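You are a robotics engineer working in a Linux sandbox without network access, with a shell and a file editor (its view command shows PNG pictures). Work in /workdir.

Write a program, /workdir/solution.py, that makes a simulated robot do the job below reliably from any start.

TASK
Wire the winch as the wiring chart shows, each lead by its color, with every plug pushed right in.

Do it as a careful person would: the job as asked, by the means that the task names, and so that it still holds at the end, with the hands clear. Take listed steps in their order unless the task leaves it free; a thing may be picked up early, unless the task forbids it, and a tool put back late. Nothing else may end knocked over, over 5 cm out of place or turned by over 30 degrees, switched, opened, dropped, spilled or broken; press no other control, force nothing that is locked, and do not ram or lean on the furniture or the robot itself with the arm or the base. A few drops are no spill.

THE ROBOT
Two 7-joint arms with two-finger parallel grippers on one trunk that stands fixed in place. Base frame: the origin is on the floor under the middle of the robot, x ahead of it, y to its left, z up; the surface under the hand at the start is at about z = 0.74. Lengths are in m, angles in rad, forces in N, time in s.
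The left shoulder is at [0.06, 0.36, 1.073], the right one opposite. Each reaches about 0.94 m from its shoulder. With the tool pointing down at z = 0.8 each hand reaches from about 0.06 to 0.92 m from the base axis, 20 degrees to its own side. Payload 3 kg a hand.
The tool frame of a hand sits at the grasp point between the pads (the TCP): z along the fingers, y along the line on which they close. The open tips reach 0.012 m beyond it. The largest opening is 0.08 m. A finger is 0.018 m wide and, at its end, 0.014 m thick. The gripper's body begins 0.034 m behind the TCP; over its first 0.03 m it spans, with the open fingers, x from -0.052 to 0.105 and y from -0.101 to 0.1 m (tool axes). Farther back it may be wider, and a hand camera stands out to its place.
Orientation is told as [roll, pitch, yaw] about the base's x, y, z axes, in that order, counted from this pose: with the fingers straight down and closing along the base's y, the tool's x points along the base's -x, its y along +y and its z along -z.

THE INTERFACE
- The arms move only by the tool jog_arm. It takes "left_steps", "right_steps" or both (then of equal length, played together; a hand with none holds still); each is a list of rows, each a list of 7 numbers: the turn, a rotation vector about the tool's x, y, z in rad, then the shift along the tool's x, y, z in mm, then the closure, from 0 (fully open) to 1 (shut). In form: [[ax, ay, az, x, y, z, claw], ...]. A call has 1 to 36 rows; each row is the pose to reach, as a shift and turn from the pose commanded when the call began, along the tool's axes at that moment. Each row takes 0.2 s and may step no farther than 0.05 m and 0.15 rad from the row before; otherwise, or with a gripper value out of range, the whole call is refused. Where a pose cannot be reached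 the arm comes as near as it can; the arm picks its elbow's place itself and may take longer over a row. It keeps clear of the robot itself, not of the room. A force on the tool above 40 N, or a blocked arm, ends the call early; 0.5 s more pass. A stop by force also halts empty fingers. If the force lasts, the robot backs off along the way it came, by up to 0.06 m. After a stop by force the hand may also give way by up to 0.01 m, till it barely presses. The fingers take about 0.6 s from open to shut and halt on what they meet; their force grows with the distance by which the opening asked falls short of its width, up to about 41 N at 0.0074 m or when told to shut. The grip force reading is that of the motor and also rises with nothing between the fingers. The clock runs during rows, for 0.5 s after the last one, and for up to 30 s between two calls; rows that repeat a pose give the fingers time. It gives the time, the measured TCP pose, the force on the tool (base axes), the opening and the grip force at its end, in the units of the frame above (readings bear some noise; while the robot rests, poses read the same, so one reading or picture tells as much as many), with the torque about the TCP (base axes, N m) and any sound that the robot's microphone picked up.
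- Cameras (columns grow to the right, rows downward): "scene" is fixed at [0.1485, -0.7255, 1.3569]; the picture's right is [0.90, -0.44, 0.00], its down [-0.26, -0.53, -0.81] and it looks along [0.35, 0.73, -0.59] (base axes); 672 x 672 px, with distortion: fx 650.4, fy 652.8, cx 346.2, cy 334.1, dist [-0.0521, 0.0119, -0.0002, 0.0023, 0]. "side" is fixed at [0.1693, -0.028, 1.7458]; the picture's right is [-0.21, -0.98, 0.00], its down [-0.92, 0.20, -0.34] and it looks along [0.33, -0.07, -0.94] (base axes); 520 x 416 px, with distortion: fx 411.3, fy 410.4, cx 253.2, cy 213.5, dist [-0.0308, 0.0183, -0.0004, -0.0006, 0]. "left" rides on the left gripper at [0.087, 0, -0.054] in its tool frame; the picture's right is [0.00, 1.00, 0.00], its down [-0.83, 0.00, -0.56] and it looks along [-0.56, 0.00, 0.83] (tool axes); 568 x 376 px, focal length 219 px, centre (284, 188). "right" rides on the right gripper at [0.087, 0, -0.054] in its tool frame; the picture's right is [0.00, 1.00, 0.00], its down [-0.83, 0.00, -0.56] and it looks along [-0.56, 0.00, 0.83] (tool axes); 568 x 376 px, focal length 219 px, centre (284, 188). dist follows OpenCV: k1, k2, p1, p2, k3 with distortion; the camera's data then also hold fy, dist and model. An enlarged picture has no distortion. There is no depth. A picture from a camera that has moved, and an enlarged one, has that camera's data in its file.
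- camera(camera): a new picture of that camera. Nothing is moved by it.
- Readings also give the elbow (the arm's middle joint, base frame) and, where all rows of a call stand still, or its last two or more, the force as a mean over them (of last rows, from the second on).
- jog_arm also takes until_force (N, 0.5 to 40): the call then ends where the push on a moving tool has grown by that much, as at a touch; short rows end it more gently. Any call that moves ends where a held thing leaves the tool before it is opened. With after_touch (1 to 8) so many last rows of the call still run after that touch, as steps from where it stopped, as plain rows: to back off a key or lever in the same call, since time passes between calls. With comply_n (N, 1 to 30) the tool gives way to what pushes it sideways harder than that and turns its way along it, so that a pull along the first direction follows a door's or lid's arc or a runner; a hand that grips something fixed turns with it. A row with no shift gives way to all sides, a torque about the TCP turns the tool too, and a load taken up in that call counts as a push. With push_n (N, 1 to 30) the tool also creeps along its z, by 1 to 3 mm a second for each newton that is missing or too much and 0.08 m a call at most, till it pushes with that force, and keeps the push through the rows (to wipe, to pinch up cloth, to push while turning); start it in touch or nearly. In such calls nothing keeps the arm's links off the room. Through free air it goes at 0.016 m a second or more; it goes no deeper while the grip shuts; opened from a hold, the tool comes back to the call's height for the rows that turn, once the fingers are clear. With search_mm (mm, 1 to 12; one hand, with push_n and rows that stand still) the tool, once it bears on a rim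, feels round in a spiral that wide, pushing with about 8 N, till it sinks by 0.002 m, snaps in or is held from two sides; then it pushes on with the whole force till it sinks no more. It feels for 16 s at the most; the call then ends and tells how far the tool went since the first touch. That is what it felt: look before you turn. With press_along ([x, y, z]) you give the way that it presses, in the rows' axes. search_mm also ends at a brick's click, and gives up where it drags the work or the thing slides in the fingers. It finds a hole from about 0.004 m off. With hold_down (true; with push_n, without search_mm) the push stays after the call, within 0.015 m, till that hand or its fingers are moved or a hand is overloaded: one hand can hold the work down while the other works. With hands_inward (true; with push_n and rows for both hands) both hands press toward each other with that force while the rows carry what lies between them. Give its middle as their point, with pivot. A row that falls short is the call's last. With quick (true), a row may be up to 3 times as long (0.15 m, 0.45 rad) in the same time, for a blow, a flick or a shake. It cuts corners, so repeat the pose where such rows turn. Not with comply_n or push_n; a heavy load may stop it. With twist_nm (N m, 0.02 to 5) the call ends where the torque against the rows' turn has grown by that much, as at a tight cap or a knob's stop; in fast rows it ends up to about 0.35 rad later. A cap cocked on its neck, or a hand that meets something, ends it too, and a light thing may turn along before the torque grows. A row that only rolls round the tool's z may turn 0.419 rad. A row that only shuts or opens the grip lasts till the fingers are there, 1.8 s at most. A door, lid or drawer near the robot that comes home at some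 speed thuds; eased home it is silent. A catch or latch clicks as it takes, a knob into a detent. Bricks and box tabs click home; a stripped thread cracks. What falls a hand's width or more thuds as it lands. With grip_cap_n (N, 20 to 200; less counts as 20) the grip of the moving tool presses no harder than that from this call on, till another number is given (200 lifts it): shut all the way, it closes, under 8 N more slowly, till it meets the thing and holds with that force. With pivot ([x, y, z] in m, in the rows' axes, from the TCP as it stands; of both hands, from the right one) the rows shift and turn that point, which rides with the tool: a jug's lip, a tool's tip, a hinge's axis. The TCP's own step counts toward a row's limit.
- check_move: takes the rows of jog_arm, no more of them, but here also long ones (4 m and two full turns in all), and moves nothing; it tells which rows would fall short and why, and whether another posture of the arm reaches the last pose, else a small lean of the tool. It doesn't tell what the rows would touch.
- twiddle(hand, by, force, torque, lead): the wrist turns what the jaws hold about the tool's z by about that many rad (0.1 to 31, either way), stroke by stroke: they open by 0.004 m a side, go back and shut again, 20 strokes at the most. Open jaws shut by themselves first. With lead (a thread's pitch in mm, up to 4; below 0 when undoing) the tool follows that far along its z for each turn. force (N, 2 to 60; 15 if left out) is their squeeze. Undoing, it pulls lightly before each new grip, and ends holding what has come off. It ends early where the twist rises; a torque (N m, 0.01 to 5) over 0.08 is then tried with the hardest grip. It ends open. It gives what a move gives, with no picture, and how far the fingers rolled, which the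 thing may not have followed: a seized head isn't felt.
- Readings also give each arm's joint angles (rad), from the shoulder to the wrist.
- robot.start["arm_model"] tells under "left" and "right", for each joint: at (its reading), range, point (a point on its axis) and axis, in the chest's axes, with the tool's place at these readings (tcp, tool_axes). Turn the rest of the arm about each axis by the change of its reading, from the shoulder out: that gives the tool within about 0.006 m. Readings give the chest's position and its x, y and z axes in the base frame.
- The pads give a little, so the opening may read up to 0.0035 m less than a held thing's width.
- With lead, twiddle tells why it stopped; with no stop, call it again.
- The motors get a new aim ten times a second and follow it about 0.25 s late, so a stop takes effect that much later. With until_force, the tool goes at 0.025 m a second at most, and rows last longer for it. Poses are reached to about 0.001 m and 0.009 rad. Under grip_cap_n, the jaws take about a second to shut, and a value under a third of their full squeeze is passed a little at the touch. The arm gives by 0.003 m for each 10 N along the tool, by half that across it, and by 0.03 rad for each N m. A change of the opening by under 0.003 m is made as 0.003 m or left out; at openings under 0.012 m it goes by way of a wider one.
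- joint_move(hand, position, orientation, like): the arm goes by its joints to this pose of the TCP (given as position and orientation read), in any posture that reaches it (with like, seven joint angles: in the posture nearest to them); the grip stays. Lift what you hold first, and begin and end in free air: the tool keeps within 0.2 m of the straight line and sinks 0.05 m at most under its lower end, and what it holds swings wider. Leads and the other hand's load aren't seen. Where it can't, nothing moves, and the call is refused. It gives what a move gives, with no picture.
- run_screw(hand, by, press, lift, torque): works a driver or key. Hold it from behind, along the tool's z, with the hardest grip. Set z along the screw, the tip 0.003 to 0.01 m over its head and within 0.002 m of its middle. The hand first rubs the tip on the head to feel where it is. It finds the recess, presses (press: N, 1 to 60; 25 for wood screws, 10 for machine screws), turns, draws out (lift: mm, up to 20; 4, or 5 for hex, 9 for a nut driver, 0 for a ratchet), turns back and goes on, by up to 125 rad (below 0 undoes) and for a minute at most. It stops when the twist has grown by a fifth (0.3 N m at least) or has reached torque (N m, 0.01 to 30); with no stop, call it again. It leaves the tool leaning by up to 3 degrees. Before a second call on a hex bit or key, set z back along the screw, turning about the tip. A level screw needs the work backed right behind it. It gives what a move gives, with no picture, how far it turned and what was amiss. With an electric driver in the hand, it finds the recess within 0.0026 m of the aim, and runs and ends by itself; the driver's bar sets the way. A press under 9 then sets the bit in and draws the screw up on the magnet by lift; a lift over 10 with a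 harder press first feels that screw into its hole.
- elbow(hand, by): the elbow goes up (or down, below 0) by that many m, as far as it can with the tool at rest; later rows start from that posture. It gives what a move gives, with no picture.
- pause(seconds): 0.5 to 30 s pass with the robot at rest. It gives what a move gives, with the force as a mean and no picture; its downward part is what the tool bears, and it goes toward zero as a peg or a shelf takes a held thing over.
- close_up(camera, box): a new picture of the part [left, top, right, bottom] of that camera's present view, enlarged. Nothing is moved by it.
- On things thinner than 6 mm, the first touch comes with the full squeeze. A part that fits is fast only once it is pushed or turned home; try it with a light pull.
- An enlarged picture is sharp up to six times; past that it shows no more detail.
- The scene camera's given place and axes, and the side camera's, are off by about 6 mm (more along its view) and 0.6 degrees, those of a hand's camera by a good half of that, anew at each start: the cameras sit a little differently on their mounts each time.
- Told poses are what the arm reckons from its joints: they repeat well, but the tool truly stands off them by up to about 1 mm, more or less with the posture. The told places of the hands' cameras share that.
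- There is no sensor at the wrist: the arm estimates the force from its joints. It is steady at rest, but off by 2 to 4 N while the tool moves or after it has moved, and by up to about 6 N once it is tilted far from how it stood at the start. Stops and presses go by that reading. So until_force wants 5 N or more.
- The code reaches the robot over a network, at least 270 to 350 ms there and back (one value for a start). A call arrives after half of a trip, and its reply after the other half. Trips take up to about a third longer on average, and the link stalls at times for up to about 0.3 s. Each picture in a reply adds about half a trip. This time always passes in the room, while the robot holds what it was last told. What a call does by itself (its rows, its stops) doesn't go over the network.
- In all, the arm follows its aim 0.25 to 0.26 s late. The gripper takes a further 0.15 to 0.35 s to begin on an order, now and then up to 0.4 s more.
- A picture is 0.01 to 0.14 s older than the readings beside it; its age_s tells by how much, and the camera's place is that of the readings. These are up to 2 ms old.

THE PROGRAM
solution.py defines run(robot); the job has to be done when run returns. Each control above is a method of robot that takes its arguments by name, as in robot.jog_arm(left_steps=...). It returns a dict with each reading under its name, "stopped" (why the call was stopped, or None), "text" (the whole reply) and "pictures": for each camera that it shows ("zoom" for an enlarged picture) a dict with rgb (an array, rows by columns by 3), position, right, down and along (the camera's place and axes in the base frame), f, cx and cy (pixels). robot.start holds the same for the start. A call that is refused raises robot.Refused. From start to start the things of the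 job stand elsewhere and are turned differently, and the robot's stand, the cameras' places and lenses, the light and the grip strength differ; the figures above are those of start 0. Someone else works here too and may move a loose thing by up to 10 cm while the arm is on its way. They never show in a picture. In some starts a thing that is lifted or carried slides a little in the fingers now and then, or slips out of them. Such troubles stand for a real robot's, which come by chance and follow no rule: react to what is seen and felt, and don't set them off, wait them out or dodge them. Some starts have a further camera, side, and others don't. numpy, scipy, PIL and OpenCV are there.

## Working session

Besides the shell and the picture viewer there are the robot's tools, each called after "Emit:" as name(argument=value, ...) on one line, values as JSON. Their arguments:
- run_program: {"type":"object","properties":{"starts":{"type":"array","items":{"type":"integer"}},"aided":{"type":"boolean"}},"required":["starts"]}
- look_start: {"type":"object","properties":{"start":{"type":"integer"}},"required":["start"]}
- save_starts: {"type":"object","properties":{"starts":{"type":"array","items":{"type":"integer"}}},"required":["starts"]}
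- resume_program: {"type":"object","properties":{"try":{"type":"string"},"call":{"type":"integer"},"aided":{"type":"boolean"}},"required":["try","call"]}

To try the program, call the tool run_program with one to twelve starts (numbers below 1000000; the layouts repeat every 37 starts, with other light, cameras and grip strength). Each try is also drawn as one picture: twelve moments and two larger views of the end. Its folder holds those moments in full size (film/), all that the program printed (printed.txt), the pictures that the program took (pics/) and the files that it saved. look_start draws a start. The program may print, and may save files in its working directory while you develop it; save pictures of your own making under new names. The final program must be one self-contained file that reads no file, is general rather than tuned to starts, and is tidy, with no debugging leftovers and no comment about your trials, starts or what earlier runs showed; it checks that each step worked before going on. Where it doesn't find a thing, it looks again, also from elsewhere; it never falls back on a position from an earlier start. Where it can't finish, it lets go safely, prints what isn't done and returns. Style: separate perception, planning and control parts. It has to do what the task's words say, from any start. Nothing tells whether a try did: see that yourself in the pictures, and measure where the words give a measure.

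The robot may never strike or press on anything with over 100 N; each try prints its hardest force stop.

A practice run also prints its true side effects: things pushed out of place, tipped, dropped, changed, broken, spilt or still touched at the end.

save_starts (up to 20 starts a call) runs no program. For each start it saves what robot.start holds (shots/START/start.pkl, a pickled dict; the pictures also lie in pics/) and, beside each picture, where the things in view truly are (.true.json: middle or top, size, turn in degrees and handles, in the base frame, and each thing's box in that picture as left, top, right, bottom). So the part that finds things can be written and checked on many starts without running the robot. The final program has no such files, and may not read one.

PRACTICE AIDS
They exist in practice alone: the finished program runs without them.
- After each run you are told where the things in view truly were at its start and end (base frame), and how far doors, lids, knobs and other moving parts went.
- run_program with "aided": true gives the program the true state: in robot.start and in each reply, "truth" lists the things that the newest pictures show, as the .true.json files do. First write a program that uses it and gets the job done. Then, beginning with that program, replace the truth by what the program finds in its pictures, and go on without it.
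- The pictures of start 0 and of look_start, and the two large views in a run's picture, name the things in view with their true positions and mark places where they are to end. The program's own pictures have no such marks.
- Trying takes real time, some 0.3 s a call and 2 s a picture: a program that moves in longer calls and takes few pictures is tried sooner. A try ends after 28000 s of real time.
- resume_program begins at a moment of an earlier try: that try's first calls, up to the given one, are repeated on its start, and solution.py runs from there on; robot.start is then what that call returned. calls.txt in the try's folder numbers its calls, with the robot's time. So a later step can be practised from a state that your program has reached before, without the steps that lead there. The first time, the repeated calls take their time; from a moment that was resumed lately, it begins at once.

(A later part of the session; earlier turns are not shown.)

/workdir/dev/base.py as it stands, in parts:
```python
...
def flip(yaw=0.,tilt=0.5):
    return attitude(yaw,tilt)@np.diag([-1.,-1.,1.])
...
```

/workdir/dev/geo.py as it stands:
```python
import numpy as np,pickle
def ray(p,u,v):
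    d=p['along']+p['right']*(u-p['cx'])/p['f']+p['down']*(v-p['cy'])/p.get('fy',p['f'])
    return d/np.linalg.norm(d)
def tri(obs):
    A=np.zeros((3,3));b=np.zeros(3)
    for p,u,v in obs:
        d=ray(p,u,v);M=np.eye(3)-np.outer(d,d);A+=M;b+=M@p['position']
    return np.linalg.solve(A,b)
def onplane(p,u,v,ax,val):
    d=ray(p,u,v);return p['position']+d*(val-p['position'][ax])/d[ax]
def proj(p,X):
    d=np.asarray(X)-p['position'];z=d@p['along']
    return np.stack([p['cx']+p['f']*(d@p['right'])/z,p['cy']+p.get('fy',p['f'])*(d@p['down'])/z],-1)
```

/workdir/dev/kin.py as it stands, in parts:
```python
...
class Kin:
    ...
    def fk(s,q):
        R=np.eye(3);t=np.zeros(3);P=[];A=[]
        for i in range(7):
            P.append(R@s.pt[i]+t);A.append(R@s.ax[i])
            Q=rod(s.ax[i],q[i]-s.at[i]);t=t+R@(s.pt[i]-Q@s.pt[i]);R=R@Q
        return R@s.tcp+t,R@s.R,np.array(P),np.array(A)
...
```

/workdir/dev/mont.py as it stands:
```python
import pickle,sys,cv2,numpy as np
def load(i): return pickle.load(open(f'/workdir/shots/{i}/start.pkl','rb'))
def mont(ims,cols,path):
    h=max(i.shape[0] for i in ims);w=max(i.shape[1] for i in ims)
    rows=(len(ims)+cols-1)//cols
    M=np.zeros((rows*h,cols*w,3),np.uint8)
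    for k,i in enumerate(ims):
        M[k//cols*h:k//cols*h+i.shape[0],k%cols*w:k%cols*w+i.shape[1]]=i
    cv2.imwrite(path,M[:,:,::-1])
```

```bash
cd /workdir; grep -v lead runs/006_start0/printed.txt | cut -c1-480 | head -70 ; python3 -c "
import sys,json;sys.path.insert(0,'dev')
from mont import *
L=lambda n:pickle.load(open(f'runs/006_start0/{n}.pkl','rb'))['rgb']
mont([L(n) for n in 'a1 a5 a6 b1 b5 b6 c1 c5 c6'.split()],3,'v/a.png')
"
```

```text
go l n=8 t=2.3 p=[0.4497, 0.3801, 0.9998] err=[-0.3  0.1 -0.2] o=[-0.003, -0.002, 0.0] F=[-0.6, -0.9, 1.1] T=[0.15, -0.03, -0.13] w=0.0799 q=[0.124, -0.389, -0.18, 2.67, -0.086, 0.855, 0.012] real=2.4 
jm [-1.144  0.196  0.95   2.559 -1.952 -0.118 -1.75 ] 1.7539570784298066e-08 6.3 [-1.112, 0.195, 0.927, 2.543, -2.019, -0.12, -1.674] [0.4948, -0.3138, 0.8972] [0.004, 0.503, -2.792] [] 4.762445449829102
go r n=4 t=8.0 p=[0.4943, -0.3128, 0.7622] err=[ 0.3  0.7 -0.3] o=[0.005, 0.501, -2.789] F=[-0.8, 0.5, 1.0] T=[-0.05, 0.05, -0.13] w=0.0314 q=[-1.119, 0.81, 0.881, 2.45, -2.438, 0.339, -1.595] real=2.6 
go r n=9 t=10.0 p=[0.4939, -0.3133, 0.7551] err=[-0.1  0.2  9.6] o=[0.003, 0.499, -2.791] F=[-0.4, 0.7, 1.9] T=[-0.13, 0.06, -0.07] w=0.0314 q=[-1.112, 0.831, 0.869, 2.443, -2.454, 0.349, -1.592] real=1.6 ["stopped in row 6 (right hand): the force on the tool changed by as much as was asked; the commanded pose now lies on the row's line, as far along as the tool got"]
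go r n=2 t=11.6 p=[0.494, -0.3133, 0.755] err=[ 0.1  0.  -0.6] o=[-0.002, 0.506, -2.794] F=[-0.7, 0.8, 1.2] T=[-0.12, 0.1, -0.09] w=0.0137 q=[-1.121, 0.84, 0.873, 2.442, -2.466, 0.347, -1.587] real=2.4 
go r n=2 t=12.8 p=[0.4936, -0.3138, 0.7969] err=[-0.4 -0.3 -0.6] o=[-0.003, 0.506, -2.794] F=[-0.5, 1.1, -1.5] T=[-0.11, -0.01, -0.12] w=0.0137 q=[-1.148, 0.684, 0.932, 2.485, -2.367, 0.255, -1.588] real=3.5 
go r n=3 t=14.3 p=[0.5397, -0.2955, 0.7892] err=[-0.3 -0.5 -0.3] o=[0.0, 0.502, 3.14] F=[-1.2, 0.5, 0.2] T=[-0.05, -0.07, -0.05] w=0.0129 q=[-1.035, 0.752, 0.967, 2.423, -2.175, 0.517, -1.389] real=3.7 
    {'name': 'red bullet plug', 'centre': [0.556, -0.295, 0.781], 'yaw': -89.0, 'tilt': 92, 'foot_top_z': [0.77, 0.792]}
    {'name': 'red bullet plug', 'centre': [0.537, -0.374, 0.747], 'yaw': -98.0, 'tilt': 90, 'foot_top_z': [0.737, 0.757]}
go r n=2 t=16.1 p=[0.5818, -0.2949, 0.7898] err=[-0.2  0.1  0.3] o=[-0.001, 0.502, 3.14] F=[-0.6, 1.4, 0.3] T=[-0.21, -0.04, -0.21] w=0.0129 q=[-0.969, 0.806, 0.932, 2.306, -2.082, 0.504, -1.497] real=3.6 
go r n=18 t=20.5 p=[0.6183, -0.2912, 0.79] err=[-16.7   3.8   0.5] o=[-0.007, 0.49, -3.14] F=[-4.5, 1.9, 3.6] T=[-0.14, 0.09, -0.08] w=0.0129 q=[-0.892, 0.845, 0.89, 2.194, -1.97, 0.482, -1.611] real=13.8 ['heard: snap', "stopped in row 18 (right hand): the force on the tool changed by as much as was asked; the commanded pose now lies on the row's line, as far along as the tool got"]
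    {'name': 'red bullet plug', 'centre': [0.634, -0.291, 0.782], 'yaw': -89.0, 'tilt': 91, 'foot_top_z': [0.772, 0.792]}
    {'name': 'red bullet plug', 'centre': [0.575, -0.408, 0.747], 'yaw': -123.0, 'tilt': 90, 'foot_top_z': [0.737, 0.757]}
go r n=11 t=24.1 p=[0.6185, -0.2907, 0.79] err=[0.2 0.5 0. ] o=[-0.005, 0.487, 3.136] F=[-30.8, -3.9, 6.9] T=[-0.07, 0.18, -0.18] w=0.0129 q=[-0.885, 0.843, 0.887, 2.192, -1.958, 0.489, -1.609] real=6.6 
    {'name': 'red bullet plug', 'centre': [0.634, -0.291, 0.782], 'yaw': -90.0, 'tilt': 90, 'foot_top_z': [0.772, 0.792]}
    {'name': 'red bullet plug', 'centre': [0.575, -0.408, 0.747], 'yaw': -123.0, 'tilt': 90, 'foot_top_z': [0.737, 0.757]}
go r n=3 t=26.4 p=[0.617, -0.2912, 0.789] err=[ 9.5 -0.5 -1. ] o=[0.003, 0.503, -3.135] F=[0.0, 2.0, 1.5] T=[-0.11, 0.17, -0.13] w=0.0278 q=[-0.887, 0.838, 0.885, 2.197, -2.002, 0.489, -1.58] real=2.9 
go r n=4 t=28.0 p=[0.5368, -0.2915, 0.859] err=[ 8.3 -0.8 -1. ] o=[0.003, 0.513, -3.137] F=[0.1, 1.0, 0.5] T=[-0.05, 0.05, -0.07] w=0.0278 q=[-1.127, 0.487, 1.096, 2.494, -1.941, 0.358, -1.473] real=2.8 
    {'name': 'red bullet plug', 'centre': [0.634, -0.291, 0.782], 'yaw': -90.0, 'tilt': 91, 'foot_top_z': [0.771, 0.792]}
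    {'name': 'red bullet plug', 'centre': [0.575, -0.408, 0.747], 'yaw': -123.0, 'tilt': 90, 'foot_top_z': [0.737, 0.757]}
jm [-0.72   0.237  0.95   2.493 -1.577  0.214 -1.574] 1.030079562502182e-15 30.3 [-0.681, 0.223, 0.913, 2.494, -1.567, 0.208, -1.576] [0.5237, -0.1789, 0.8971] [0.007, 0.499, -3.018] [] 2.432891368865967
go r n=4 t=31.9 p=[0.5243, -0.1789, 0.7621] err=[ 0.2  0.  -0.4] o=[-0.002, 0.506, -3.021] F=[-1.6, 1.4, 0.5] T=[-0.08, -0.1, -0.07] w=0.0318 q=[-0.546, 0.71, 0.768, 2.337, -2.196, 0.487, -1.155] real=1.8 
go r n=9 t=34.1 p=[0.524, -0.1791, 0.755] err=[-0.1 -0.2  9.5] o=[-0.002, 0.504, -3.021] F=[0.3, 0.6, 0.6] T=[0.07, 0.16, -0.07] w=0.0318 q=[-0.538, 0.731, 0.757, 2.328, -2.213, 0.496, -1.147] real=3.9 ["stopped in row 7 (right hand): the force on the tool changed by as much as was asked; the commanded pose now lies on the row's line, as far along as the tool got"]
go r n=2 t=35.9 p=[0.5243, -0.1792, 0.755] err=[ 0.3 -0.1 -0.5] o=[0.002, 0.492, -3.019] F=[0.3, 1.4, 0.9] T=[-0.04, 0.15, -0.07] w=0.0137 q=[-0.532, 0.73, 0.752, 2.325, -2.187, 0.489, -1.169] real=2.2 
go r n=2 t=37.1 p=[0.5244, -0.1783, 0.7974] err=[ 0.3  0.6 -0.1] o=[0.002, 0.492, -3.021] F=[-0.5, 1.3, -0.3] T=[-0.15, -0.03, -0.14] w=0.0137 q=[-0.553, 0.586, 0.784, 2.372, -2.056, 0.412, -1.23] real=2.9 
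go r n=2 t=38.4 p=[0.5402, -0.1399, 0.7882] err=[ 0.2  0.1 -1.3] o=[0.006, 0.499, -3.138] F=[-1.0, 0.3, 0.0] T=[-0.07, -0.07, -0.01] w=0.0137 q=[-0.438, 0.66, 0.787, 2.295, -1.937, 0.546, -1.182] real=3.7 
    {'name': 'black bullet plug', 'centre': [0.556, -0.14, 0.782], 'yaw': -90.0, 'tilt': 90, 'foot_top_z': [0.774, 0.79]}
    {'name': 'black bullet plug', 'centre': [0.547, -0.242, 0.747], 'yaw': -102.0, 'tilt': 90, 'foot_top_z': [0.738, 0.756]}
go r n=2 t=40.1 p=[0.5815, -0.1397, 0.789] err=[-0.5  0.3 -0.5] o=[0.005, 0.497, -3.137] F=[-1.1, 0.8, -0.2] T=[-0.14, -0.01, -0.14] w=0.0137 q=[-0.431, 0.728, 0.77, 2.185, -1.876, 0.541, -1.302] real=3.7 
go r n=6 t=45.8 p=[0.6189, -0.1397, 0.7891] err=[36.9  0.3 -0.4] o=[0.004, 0.468, 3.138] F=[-0.4, 0.3, -0.1] T=[-0.07, 0.12, -0.09] w=0.0137 q=[-0.407, 0.782, 0.744, 2.075, -1.747, 0.529, -1.459] real=15.1 ['the right tool went since the first touch: [0.0187, -0.0001, 0.0004]', 'heard: snap', 'stopped in row 6 (right hand): it sank and bears again, or is held from two sides; the commanded pose is now the measured one']
    {'name': 'black bullet plug', 'centre': [0.634, -0.14, 0.782], 'yaw': -90.0, 'tilt': 90, 'foot_top_z': [0.774, 0.79]}
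    {'name': 'black bullet plug', 'centre': [0.563, -0.262, 0.747], 'yaw': -128.0, 'tilt': 90, 'foot_top_z': [0.738, 0.757]}
go r n=11 t=49.4 p=[0.6187, -0.1398, 0.7886] err=[-0.2 -0.1 -0.5] o=[0.0, 0.485, -3.14] F=[-29.4, -6.5, 6.2] T=[-0.12, 0.26, -0.28] w=0.0137 q=[-0.401, 0.782, 0.735, 2.073, -1.784, 0.522, -1.428] real=6.9 
    {'name': 'black bullet plug', 'centre': [0.634, -0.14, 0.782], 'yaw': -90.0, 'tilt': 91, 'foot_top_z': [0.773, 0.79]}
    {'name': 'black bullet plug', 'centre': [0.563, -0.262, 0.747], 'yaw': -128.0, 'tilt': 90, 'foot_top_z': [0.738, 0.756]}
go r n=3 t=51.6 p=[0.6178, -0.1397, 0.7884] err=[10.1  0.1 -0.2] o=[-0.005, 0.517, 3.14] F=[0.1, 2.3, 0.2] T=[-0.18, 0.12, -0.06] w=0.0278 q=[-0.396, 0.775, 0.73, 2.082, -1.854, 0.52, -1.358] real=3.9 
go r n=4 t=53.4 p=[0.5378, -0.1407, 0.857] err=[ 9.1 -0.9 -1.6] o=[0.0, 0.516, -3.142] F=[0.2, 1.5, 0.6] T=[-0.07, 0.2, -0.12] w=0.0278 q=[-0.522, 0.442, 0.878, 2.377, -1.73, 0.447, -1.3] real=2.9 
    {'name': 'black bullet plug', 'centre': [0.634, -0.14, 0.782], 'yaw': -90.0, 'tilt': 91, 'foot_top_z': [0.773, 0.79]}
    {'name': 'black bullet plug', 'centre': [0.563, -0.262, 0.747], 'yaw': -128.0, 'tilt': 90, 'foot_top_z': [0.738, 0.756]}
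jm [-0.283  0.423  0.95   2.265 -1.342  0.693 -1.266] 4.372145218416704e-14 55.7 [-0.278, 0.421, 0.944, 2.265, -1.339, 0.691, -1.262] [0.5202, -0.0346, 0.8977] [-0.004, 0.499, 2.944] [] 2.2390451431274414
go r n=4 t=57.3 p=[0.5203, -0.0348, 0.762] err=[ 0.   0.1 -0.5] o=[-0.001, 0.501, 2.946] F=[-0.7, 1.8, 1.4] T=[-0.07, -0.09, -0.07] w=0.0318 q=[-0.082, 0.761, 0.716, 2.142, -1.738, 0.737, -0.974] real=1.9 
go r n=9 t=59.5 p=[0.5198, -0.0354, 0.7547] err=[-0.5 -0.5  9.2] o=[-0.001, 0.499, 2.946] F=[1.1, 1.7, 0.2] T=[-0.04, 0.08, -0.19] w=0.0318 q=[-0.072, 0.777, 0.703, 2.135, -1.754, 0.737, -0.963] real=3.4 ["stopped in row 7 (right hand): the force on the tool changed by as much as was asked; the commanded pose now lies on the row's line, as far along as the tool got"]
go r n=2 t=61.3 p=[0.5199, -0.0354, 0.7547] err=[ 0.1  0.  -0.5] o=[-0.002, 0.499, 2.955] F=[0.6, 1.4, 1.4] T=[0.03, 0.1, -0.12] w=0.0137 q=[-0.073, 0.777, 0.702, 2.136, -1.759, 0.731, -0.967] real=2.3 
go r n=2 t=62.5 p=[0.5206, -0.0346, 0.7969] err=[ 0.3  0.3 -0.6] o=[-0.003, 0.499, 2.955] F=[-0.7, 1.0, -0.7] T=[-0.03, -0.05, -0.05] w=0.0137 q=[-0.113, 0.667, 0.752, 2.183, -1.648, 0.712, -1.04] real=2.8 
go r n=4 t=64.2 p=[0.5403, 0.0406, 0.7893] err=[0.3 0.6 0.1] o=[0.002, 0.501, -3.14] F=[-0.6, 0.1, 0.4] T=[0.07, -0.01, -0.08] w=0.0137 q=[-0.007, 0.822, 0.756, 1.986, -1.662, 0.728, -1.229] real=5.8 
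    {'name': 'green bullet plug', 'centre': [0.556, 0.041, 0.782], 'yaw': -90.0, 'tilt': 90, 'foot_top_z': [0.774, 0.79]}
    {'name': 'green bullet plug', 'centre': [0.524, -0.102, 0.747], 'yaw': -115.0, 'tilt': 90, 'foot_top_z': [0.738, 0.756]}
go r n=2 t=66.0 p=[0.5823, 0.0408, 0.7886] err=[ 0.3  0.8 -0.6] o=[-0.002, 0.501, -3.142] F=[-0.3, 0.6, -0.5] T=[-0.12, -0.04, -0.13] w=0.0137 q=[-0.002, 0.878, 0.73, 1.874, -1.627, 0.712, -1.33] real=4.0 
go r n=18 t=70.4 p=[0.6182, 0.04, 0.7891] err=[-16.8   0.   -0.1] o=[0.0, 0.489, -3.14] F=[-2.3, -1.3, -0.5] T=[-0.05, 0.03, -0.08] w=0.0137 q=[0.005, 0.929, 0.712, 1.77, -1.569, 0.703, -1.442] real=14.3 ['heard: snap', "stopped in row 18 (right hand): the force on the tool changed by as much as was asked; the commanded pose now lies on the row's line, as far along as the tool got"]
    {'name': 'green bullet plug', 'centre': [0.634, 0.04, 0.782], 'yaw': -90.0, 'tilt': 90, 'foot_top_z': [0.774, 0.79]}
    {'name': 'green bullet plug', 'centre': [0.524, -0.104, 0.747], 'yaw': -137.0, 'tilt': 90, 'foot_top_z': [0.737, 0.757]}
go r n=11 t=73.9 p=[0.6183, 0.0403, 0.7889] err=[ 0.1  0.3 -0.2] o=[0.0, 0.49, 3.14] F=[-30.0, -10.3, 4.6] T=[-0.09, 0.09, -0.33] w=0.0137 q=[0.009, 0.93, 0.709, 1.765, -1.566, 0.703, -1.438] real=6.3 
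    {'name': 'green bullet plug', 'centre': [0.634, 0.04, 0.782], 'yaw': -91.0, 'tilt': 90, 'foot_top_z': [0.774, 0.79]}
    {'name': 'green bullet plug', 'centre': [0.524, -0.104, 0.747], 'yaw': -137.0, 'tilt': 90, 'foot_top_z': [0.737, 0.757]}
go r n=3 t=76.3 p=[0.6191, 0.0399, 0.7888] err=[11.8 -0.4 -0.1] o=[0.0, 0.509, -3.134] F=[0.0, 0.9, 2.0] T=[-0.08, 0.13, -0.16] w=0.0278 q=[0.014, 0.922, 0.698, 1.772, -1.595, 0.693, -1.415] real=3.7 
go r n=4 t=78.0 p=[0.5389, 0.0394, 0.8581] err=[10.6 -0.9 -0.8] o=[-0.002, 0.511, -3.136] F=[-0.4, 1.2, -0.6] T=[0.0, -0.08, -0.05] w=0.0278 q=[-0.068, 0.656, 0.827, 2.058, -1.503, 0.71, -1.332] real=3.2 
    {'name': 'green bullet plug', 'centre': [0.634, 0.04, 0.782], 'yaw': -90.0, 'tilt': 91, 'foot_top_z': [0.773, 0.79]}
    {'name': 'green bullet plug', 'centre': [0.524, -0.104, 0.747], 'yaw': -137.0, 'tilt': 90, 'foot_top_z': [0.737, 0.757]}
go r n=6 t=80.5 p=[0.5083, 0.0993, 1.0491] err=[ 8.3 -0.7 -0.9] o=[0.0, 0.508, -3.136] F=[0.2, 0.1, 0.5] T=[-0.07, 0.12, -0.03] w=0.0278 q=[-0.178, 0.375, 1.14, 1.974, -0.993, 0.906, -1.66] real=2.4 
go r n=10 t=83.5 p=[0.5098, -0.3005, 1.0489] err=[ 9.8 -0.5 -1.1] o=[-0.002, 0.51, -3.138] F=[0.9, 1.7, 1.3] T=[-0.16, 0.23, -0.2] w=0.0278 q=[-0.072, -0.44, 0.234, 2.768, 0.075, 0.3, -3.046] real=3.1 
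go r n=5 t=86.3 p=[0.5118, -0.3002, 0.8485] err=[11.8 -0.2 -1.5] o=[0.002, 0.509, -3.142] F=[-0.7, 1.0, 1.1] T=[-0.01, 0.01, -0.12] w=0.0278 q=[-2.255, -0.335, 2.335, 2.773, -0.394, -0.41, -2.564] real=4.4 
go r n=21 t=91.4 p=[0.5116, -0.3003, 0.8487] err=[11.6 -0.3 -1.3] o=[0.002, 0.509, -3.14] F=[-0.5, 1.2, 1.0] T=[0.02, 0.03, -0.14] w=0.0278 q=[-2.257, -0.333, 2.335, 2.775, -0.398, -0.41, -2.566] real=5.4 
go r n=8 t=93.5 p=[0.5126, -0.4873, 0.8504] err=[ 12.6 112.7   0.4] o=[0.01, 0.506, -3.134] F=[0.4, 1.3, 0.8] T=[-0.08, 0.13, -0.14] w=0.0278 q=[-2.869, -0.436, 2.323, 2.58, -1.134, -0.564, -2.367] real=3.7 ['right hand out of reach, approached as far as the arm can: row 6 (row 6: joint 1, 6 at its end (1 is at the shoulder); short by 0.039 m and 0.0 rad)']
go r n=7 t=95.2 p=[0.619, -0.4847, 0.851] err=[-131.   115.3    1. ] o=[0.018, 0.501, -3.137] F=[-0.5, -0.1, -0.4] T=[0.04, -0.04, -0.08] w=0.0278 q=[-2.857, -0.67, 2.346, 2.098, -1.532, -0.571, -1.724] real=2.3 ['right hand out of reach, approached as far as the arm can: row 4 (row 4: joint 1, 6 at its end (1 is at the shoulder); short by 0.036 m and 0.017 rad)']
go r n=19 t=99.8 p=[0.3724, 0.2175, 0.8889] err=[-127.6  117.5  -11.1] o=[0.021, 0.501, -3.138] F=[0.8, 1.7, 1.3] T=[-0.2, 0.16, -0.03] w=0.0278 q=[-1.435, -0.593, 2.534, 1.943, -0.29, 0.546, -1.689] real=6.0 
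go r n=11 t=103.1 p=[0.3693, -0.1837, 0.8451] err=[-130.7  116.3   -4.9] o=[0.011, 0.501, -3.138] F=[0.5, 1.5, 0.5] T=[-0.02, 0.14, -0.23] w=0.0278 q=[-1.119, -0.045, 1.548, 2.777, -2.047, 0.19, -0.686] real=5.2 
```

View /workdir/v/a.png

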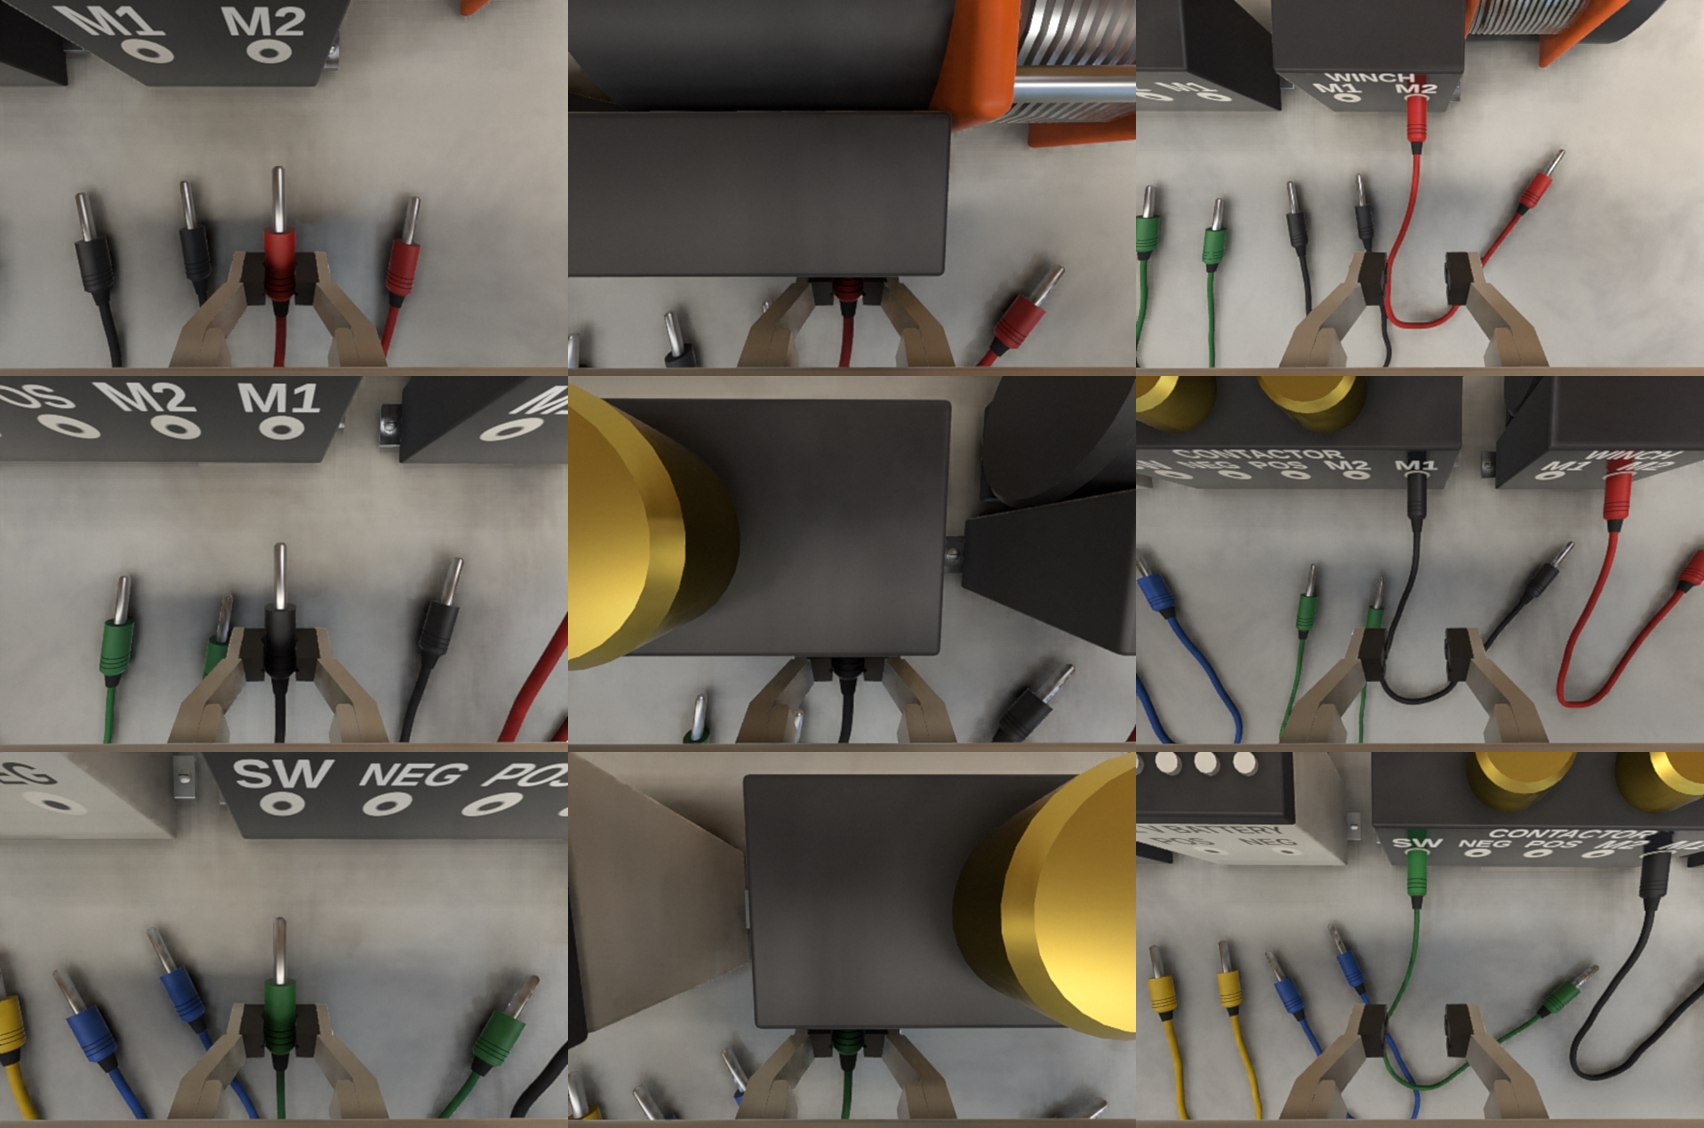

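```bash
cd /workdir; cat >> dev/geo.py <<'E'
import cv2
def projd(p,X):
    d=np.asarray(X)-p['position'];z=d@p['along'];x=d@p['right']/z;y=d@p['down']/z
    if 'dist' in p:
        k1,k2,p1,p2,k3=p['dist'];r2=x*x+y*y;s=1+k1*r2+k2*r2*r2
        x,y=x*s+2*p1*x*y+p2*(r2+2*x*x),y*s+p1*(r2+2*y*y)+2*p2*x*y
    return np.stack([p['cx']+p['f']*x,p['cy']+p.get('fy',p['f'])*y],-1)
def top(p,z=0.74,x0=0.25,x1=1.05,y0=-0.8,y1=0.9,res=0.002):
    xs=np.arange(x1,x0,-res);ys=np.arange(y1,y0,-res)
    X=np.stack([*np.meshgrid(xs,ys,indexing='ij'),np.full((len(xs),len(ys)),z)],-1)
    u=(projd(p,X)-0.5).astype(np.float32)
    return cv2.remap(p['rgb'],u[...,0],u[...,1],cv2.INTER_LINEAR)
E
python3 -c "
import sys,json;sys.path.insert(0,'dev')
from mont import *;from geo import *
ims=[]
for i in (0,1,2,4,9,14,20,21,28,34):
    s=load(i);im=top(s['pictures']['side'])
    for y in np.arange(-0.8,0.9,0.1): cv2.line(im,(int((0.9-y)/0.002),0),(int((0.9-y)/0.002),400),(255,0,255) if abs(y)<0.01 else (0,255,255),1)
    for x in np.arange(0.3,1.05,0.1): cv2.line(im,(0,int((1.05-x)/0.002)),(850,int((1.05-x)/0.002)),(255,0,255) if abs(x-0.5)<0.01 else (0,255,255),1)
    cv2.putText(im,str(i),(5,30),0,1,(255,255,255),2);ims.append(im)
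mont(ims,2,'v/a.png')
"
```

```text
(no output)
```

View /workdir/v/a.png

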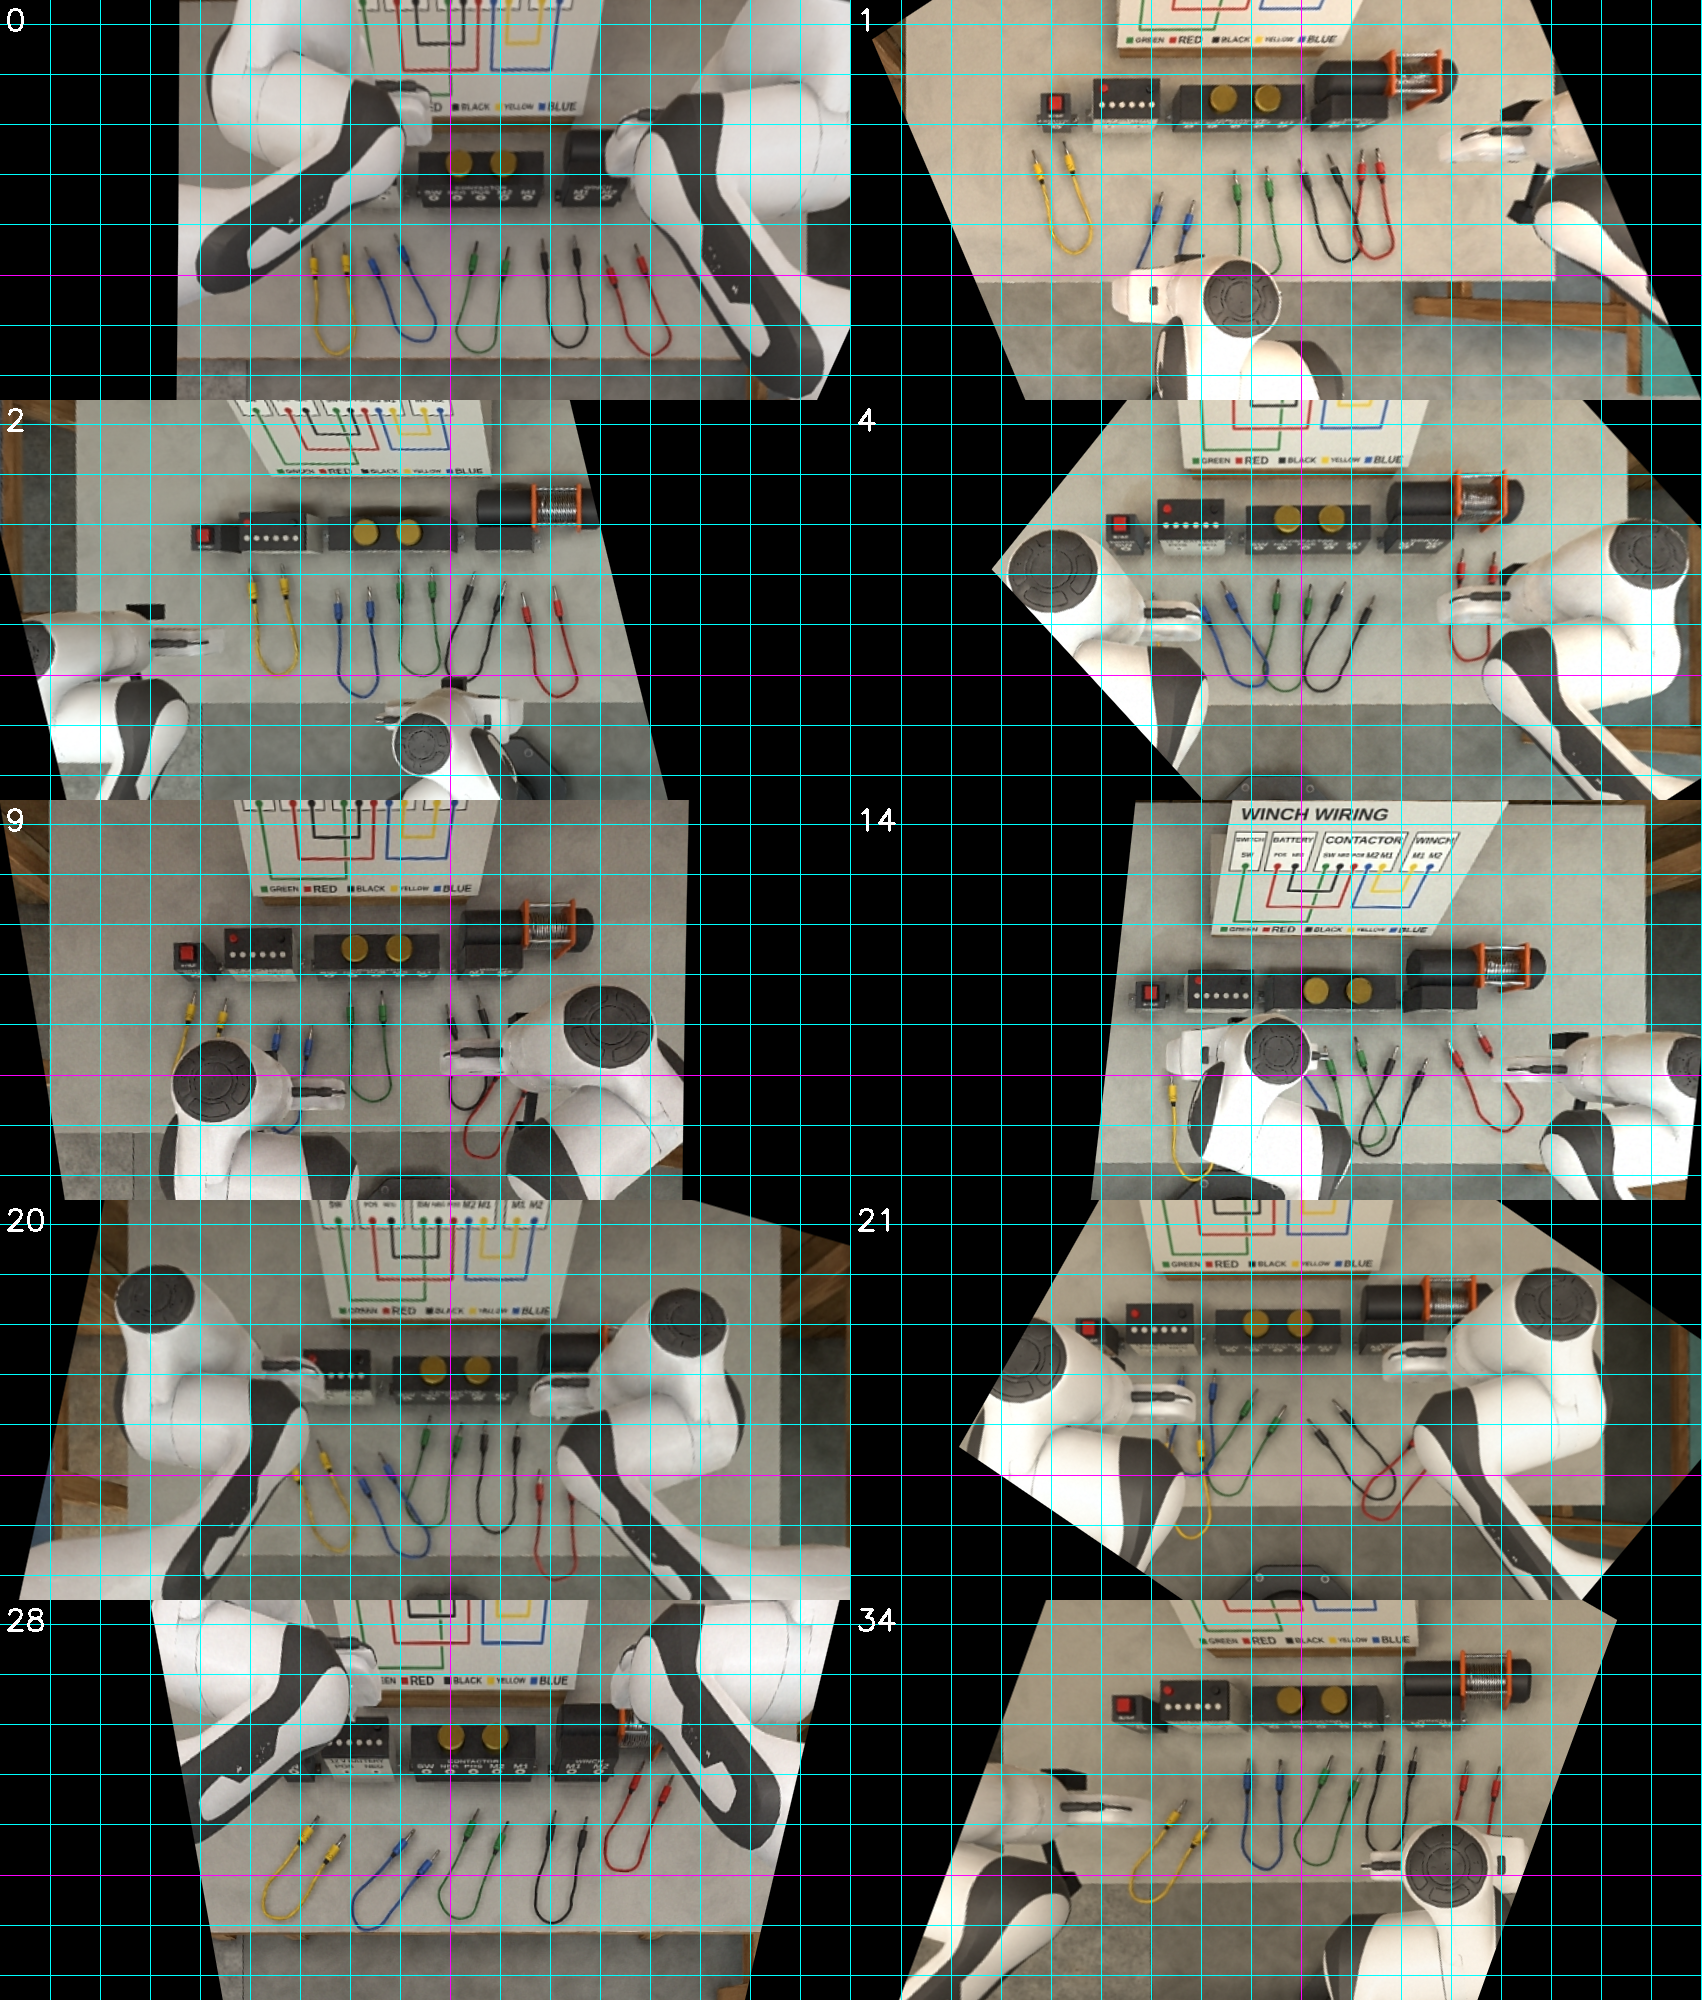

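```bash
cd /workdir; cat >> dev/kin.py <<'E'
    def swing(s,p,R,phi,side,q=None,it=60):
        if q is None:
            az=np.arctan2(side*(s.pt[0][1]-p[1]),p[0]-s.pt[0][0])
            q=np.array([az-0.9,0.9,0.9,2,-1.7,0.6,-1.4])
            x=s.fk(q)[1]; D=Rot.from_matrix(x.T@R).as_rotvec()
            best=min(np.linspace(-3.6,2.0,15),key=lambda a:np.linalg.norm(s.fk(np.r_[q[:6],a])[1]-R)); q[6]=best
        q=np.array(q,float)
        for k in range(it):
            x,Q,P,A=s.fk(q);n=P[4]-P[0];n/=np.linalg.norm(n)
            up=np.array([0,0,1.])-n[2]*n;up/=np.linalg.norm(up);out=side*np.cross(up,n)
            el=P[3]-P[0];a,b=el@up,el@out;tan=(a*out-b*up)/(a*a+b*b)
            e=np.r_[p-x,0.3*Rot.from_matrix(R@Q.T).as_rotvec(),0.1*(phi-np.arctan2(b,a))]
            if np.linalg.norm(e)<1e-4:break
            J=np.vstack([np.cross(A,x-P).T,0.3*A.T,np.r_[0.1*np.cross(A[:3],P[3]-P[:3])@tan,0,0,0,0]])
            d=J.T@np.linalg.solve(J@J.T+1e-4*np.eye(7),e)
            q=np.clip(q+d*min(1,0.4/np.abs(d).max()),s.rng[:,0],s.rng[:,1])
        return q,np.linalg.norm(e)
E
python3 -c "
import sys;sys.path.insert(0,'dev')
from mont import *;from kin import *;from base import *
np.set_printoptions(precision=2,suppress=True,linewidth=200)
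K=Kin(load(0),'right');KL=Kin(load(0),'left')
t=time.time()
for z in (0.76,0.95,1.12):
  for x,y in ((0.45,-0.6),(0.45,-0.36),(0.45,0),(0.6,-0.6),(0.6,-0.36),(0.6,0.2),(0.78,-0.36),(0.78,0.05)):
    o=[]
    for phi in (0.5,0.8,1.1):
      q,e=K.swing(np.array([x,y,z]),flip(0,0.45),phi,-1)
      o.append(str(q)+('!' if e>1e-3 else ' '))
    print(x,y,z,*o)
print(time.time()-t, KL.swing(np.array([0.6,0.36,0.76]),flip(0,0.45),0.8,1))
for x in (0.5,0.6,0.7,0.77):
  for z in (0.76,1.12):
    print(x,z,[max(y for y in np.arange(-0.2,0.5,0.02) if y<-0.19 or K.swing(np.array([x,y,z]),flip(ps,0.45),0.7,-1)[1]<1e-3).round(2) for ps in (-0.7,0,0.7)])
"
```

```text
0.45 -0.6 0.76 [-1.6   0.78  0.7   2.32 -2.16  0.08 -2.1 ]  [-1.89  0.99  0.92  2.4  -2.01  0.32 -2.44]  [-2.08  1.23  1.05  2.44 -2.01  0.57 -2.62] 
0.45 -0.36 0.76 [-1.16  0.64  0.86  2.59 -2.46  0.41 -1.21]  [-1.45  0.89  1.03  2.64 -2.36  0.61 -1.54]  [-1.64  1.15  1.09  2.69 -2.35  0.82 -1.78] 
0.45 0 0.76 [-0.05  0.74  0.76  2.24 -1.78  0.7  -1.01]  [-0.29  0.96  1.02  2.26 -1.9   0.94 -1.08]  [-0.44  1.21  1.17  2.28 -2.02  1.17 -1.17] 
0.6 -0.6 0.76 [-1.24  0.89  0.63  2.04 -1.54  0.13 -2.5 ]  [-1.48  1.08  0.88  2.05 -1.7   0.37 -2.53]  [-1.65  1.3   1.07  2.07 -1.83  0.6  -2.6 ] 
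0.6 -0.36 0.76 [-0.88  0.8   0.7   2.18 -2.02  0.32 -1.61]  [-1.13  1.    0.95  2.23 -2.04  0.55 -1.79]  [-1.31  1.25  1.11  2.26 -2.1   0.78 -1.94] 
0.6 0.2 0.76 [ 0.47  1.16  0.54  1.26 -1.24  0.79 -1.59]  [ 0.31  1.28  0.83  1.25 -1.51  0.95 -1.56]  [ 0.2   1.43  1.08  1.26 -1.76  1.11 -1.57] 
0.78 -0.36 0.76 [-0.57  1.04  0.57  1.63 -1.32  0.34 -2.28]  [-0.76  1.19  0.84  1.62 -1.58  0.54 -2.24]  [-0.9   1.38  1.07  1.63 -1.78  0.74 -2.26] 
0.78 0.05 0.76 [ 0.25  1.3   0.51  0.99 -1.09  0.7  -2.05]  [ 0.13  1.4   0.79  0.97 -1.39  0.83 -2.  ]  [ 0.04  1.52  1.06  0.97 -1.66  0.95 -2.  ] 
0.45 -0.6 0.95 [-2.5   0.51  1.73  2.71 -0.74  0.25 -3.29]  [-2.43  0.8   1.63  2.65 -1.18  0.49 -2.99]  [-2.4   1.1   1.62  2.62 -1.39  0.75 -2.89] 
0.45 -0.36 0.95 [-2.34  0.57  2.07  2.87 -1.34  0.37 -2.21]  [-2.15  0.84  1.89  2.86 -1.51  0.65 -2.15]  [-2.05  1.13  1.8   2.86 -1.62  0.92 -2.15] 
0.45 0 0.95 [-0.67  0.49  1.49  2.37 -1.29  0.82 -1.42]  [-0.68  0.79  1.57  2.36 -1.48  1.07 -1.38]  [-0.67  1.08  1.63  2.36 -1.63  1.33 -1.37] 
0.6 -0.6 0.95 [-1.68  0.54  1.18  2.28 -0.78  0.33 -3.09]  [-1.8   0.82  1.35  2.23 -1.17  0.55 -2.86]  [-1.85  1.11  1.47  2.21 -1.41  0.79 -2.77] 
0.6 -0.36 0.95 [-1.49  0.51  1.4   2.42 -1.24  0.42 -2.26]  [-1.54  0.8   1.5   2.4  -1.46  0.67 -2.18]  [-1.55  1.09  1.57  2.39 -1.62  0.93 -2.17] 
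0.6 0.2 0.95 [ 0.37  0.84  0.69  1.38 -1.06  0.98 -1.75]  [ 0.2   1.    1.01  1.36 -1.33  1.14 -1.69]  [ 0.11  1.19  1.28  1.36 -1.58  1.32 -1.67] 
0.78 -0.36 0.95 [-0.76  0.7   0.84  1.8  -0.94  0.53 -2.55]  [-0.95  0.91  1.13  1.77 -1.26  0.73 -2.43]  [-1.04  1.15  1.34  1.76 -1.5   0.94 -2.39] 
0.78 0.05 0.95 [ 0.17  0.97  0.62  1.15 -0.95  0.89 -2.15]  [ 0.02  1.1   0.94  1.13 -1.25  1.03 -2.08]  [-0.06  1.25  1.21  1.13 -1.52  1.17 -2.06] 
0.45 -0.6 1.12 [-2.86  0.67  2.4   2.56 -0.32  0.72 -3.48]! [-2.71  0.85  2.19  2.53 -0.64  0.83 -3.25]  [-2.52  1.09  2.09  2.49 -0.92  1.02 -3.06] 
0.45 -0.36 1.12 [-2.62  0.87  2.64  2.75 -0.59  0.8  -2.71]  [-2.35  1.01  2.43  2.72 -0.86  0.97 -2.51]  [-2.11  1.2   2.31  2.69 -1.07  1.18 -2.37] 
0.45 0 1.12 [-1.12  0.5   2.09  2.24 -0.94  1.08 -1.74]  [-0.9   0.75  1.99  2.22 -1.15  1.3  -1.63]  [-0.75  1.    1.99  2.2  -1.33  1.53 -1.56] 
0.6 -0.6 1.12 [-2.15  0.46  1.8   2.17 -0.43  0.69 -3.29]  [-2.04  0.73  1.77  2.13 -0.79  0.84 -3.06]  [-1.95  1.    1.81  2.1  -1.06  1.03 -2.92] 
0.6 -0.36 1.12 [-2.02  0.51  2.1   2.33 -0.72  0.72 -2.64]  [-1.8   0.76  1.97  2.3  -1.01  0.92 -2.47]  [-1.66  1.02  1.96  2.27 -1.23  1.14 -2.36] 
0.6 0.2 1.12 [ 0.39  0.71  0.77  1.19 -0.9   1.24 -1.94]  [ 0.24  0.86  1.11  1.17 -1.17  1.37 -1.88]  [ 0.17  1.03  1.39  1.15 -1.44  1.52 -1.85] 
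0.78 -0.36 1.12 [-0.92  0.53  1.1   1.68 -0.67  0.82 -2.75]  [-1.04  0.76  1.37  1.65 -0.99  0.97 -2.61]  [-1.07  1.    1.57  1.63 -1.25  1.16 -2.53] 
0.78 0.05 1.12 [ 0.24  0.86  0.65  0.9  -0.8   1.18 -2.33]  [ 0.12  0.96  0.99  0.88 -1.09  1.28 -2.28]  [ 0.06  1.09  1.29  0.87 -1.38  1.39 -2.25] 
0.2753591537475586 (array([-1.13,  1.  ,  0.95,  2.23, -2.04,  0.55, -1.79]), np.float64(7.984995763848357e-06))
0.5 0.76 [np.float64(0.28), np.float64(0.34), np.float64(0.38)]
0.5 1.12 [np.float64(0.24), np.float64(0.32), np.float64(0.36)]
0.6 0.76 [np.float64(0.22), np.float64(0.28), np.float64(0.3)]
0.6 1.12 [np.float64(0.18), np.float64(0.26), np.float64(0.3)]
0.7 0.76 [np.float64(0.12), np.float64(0.2), np.float64(0.22)]
0.7 1.12 [np.float64(0.08), np.float64(0.18), np.float64(0.2)]
0.77 0.76 [np.float64(0.04), np.float64(0.1), np.float64(0.12)]
0.77 1.12 [np.float64(-0.0), np.float64(0.08), np.float64(0.12)]
```

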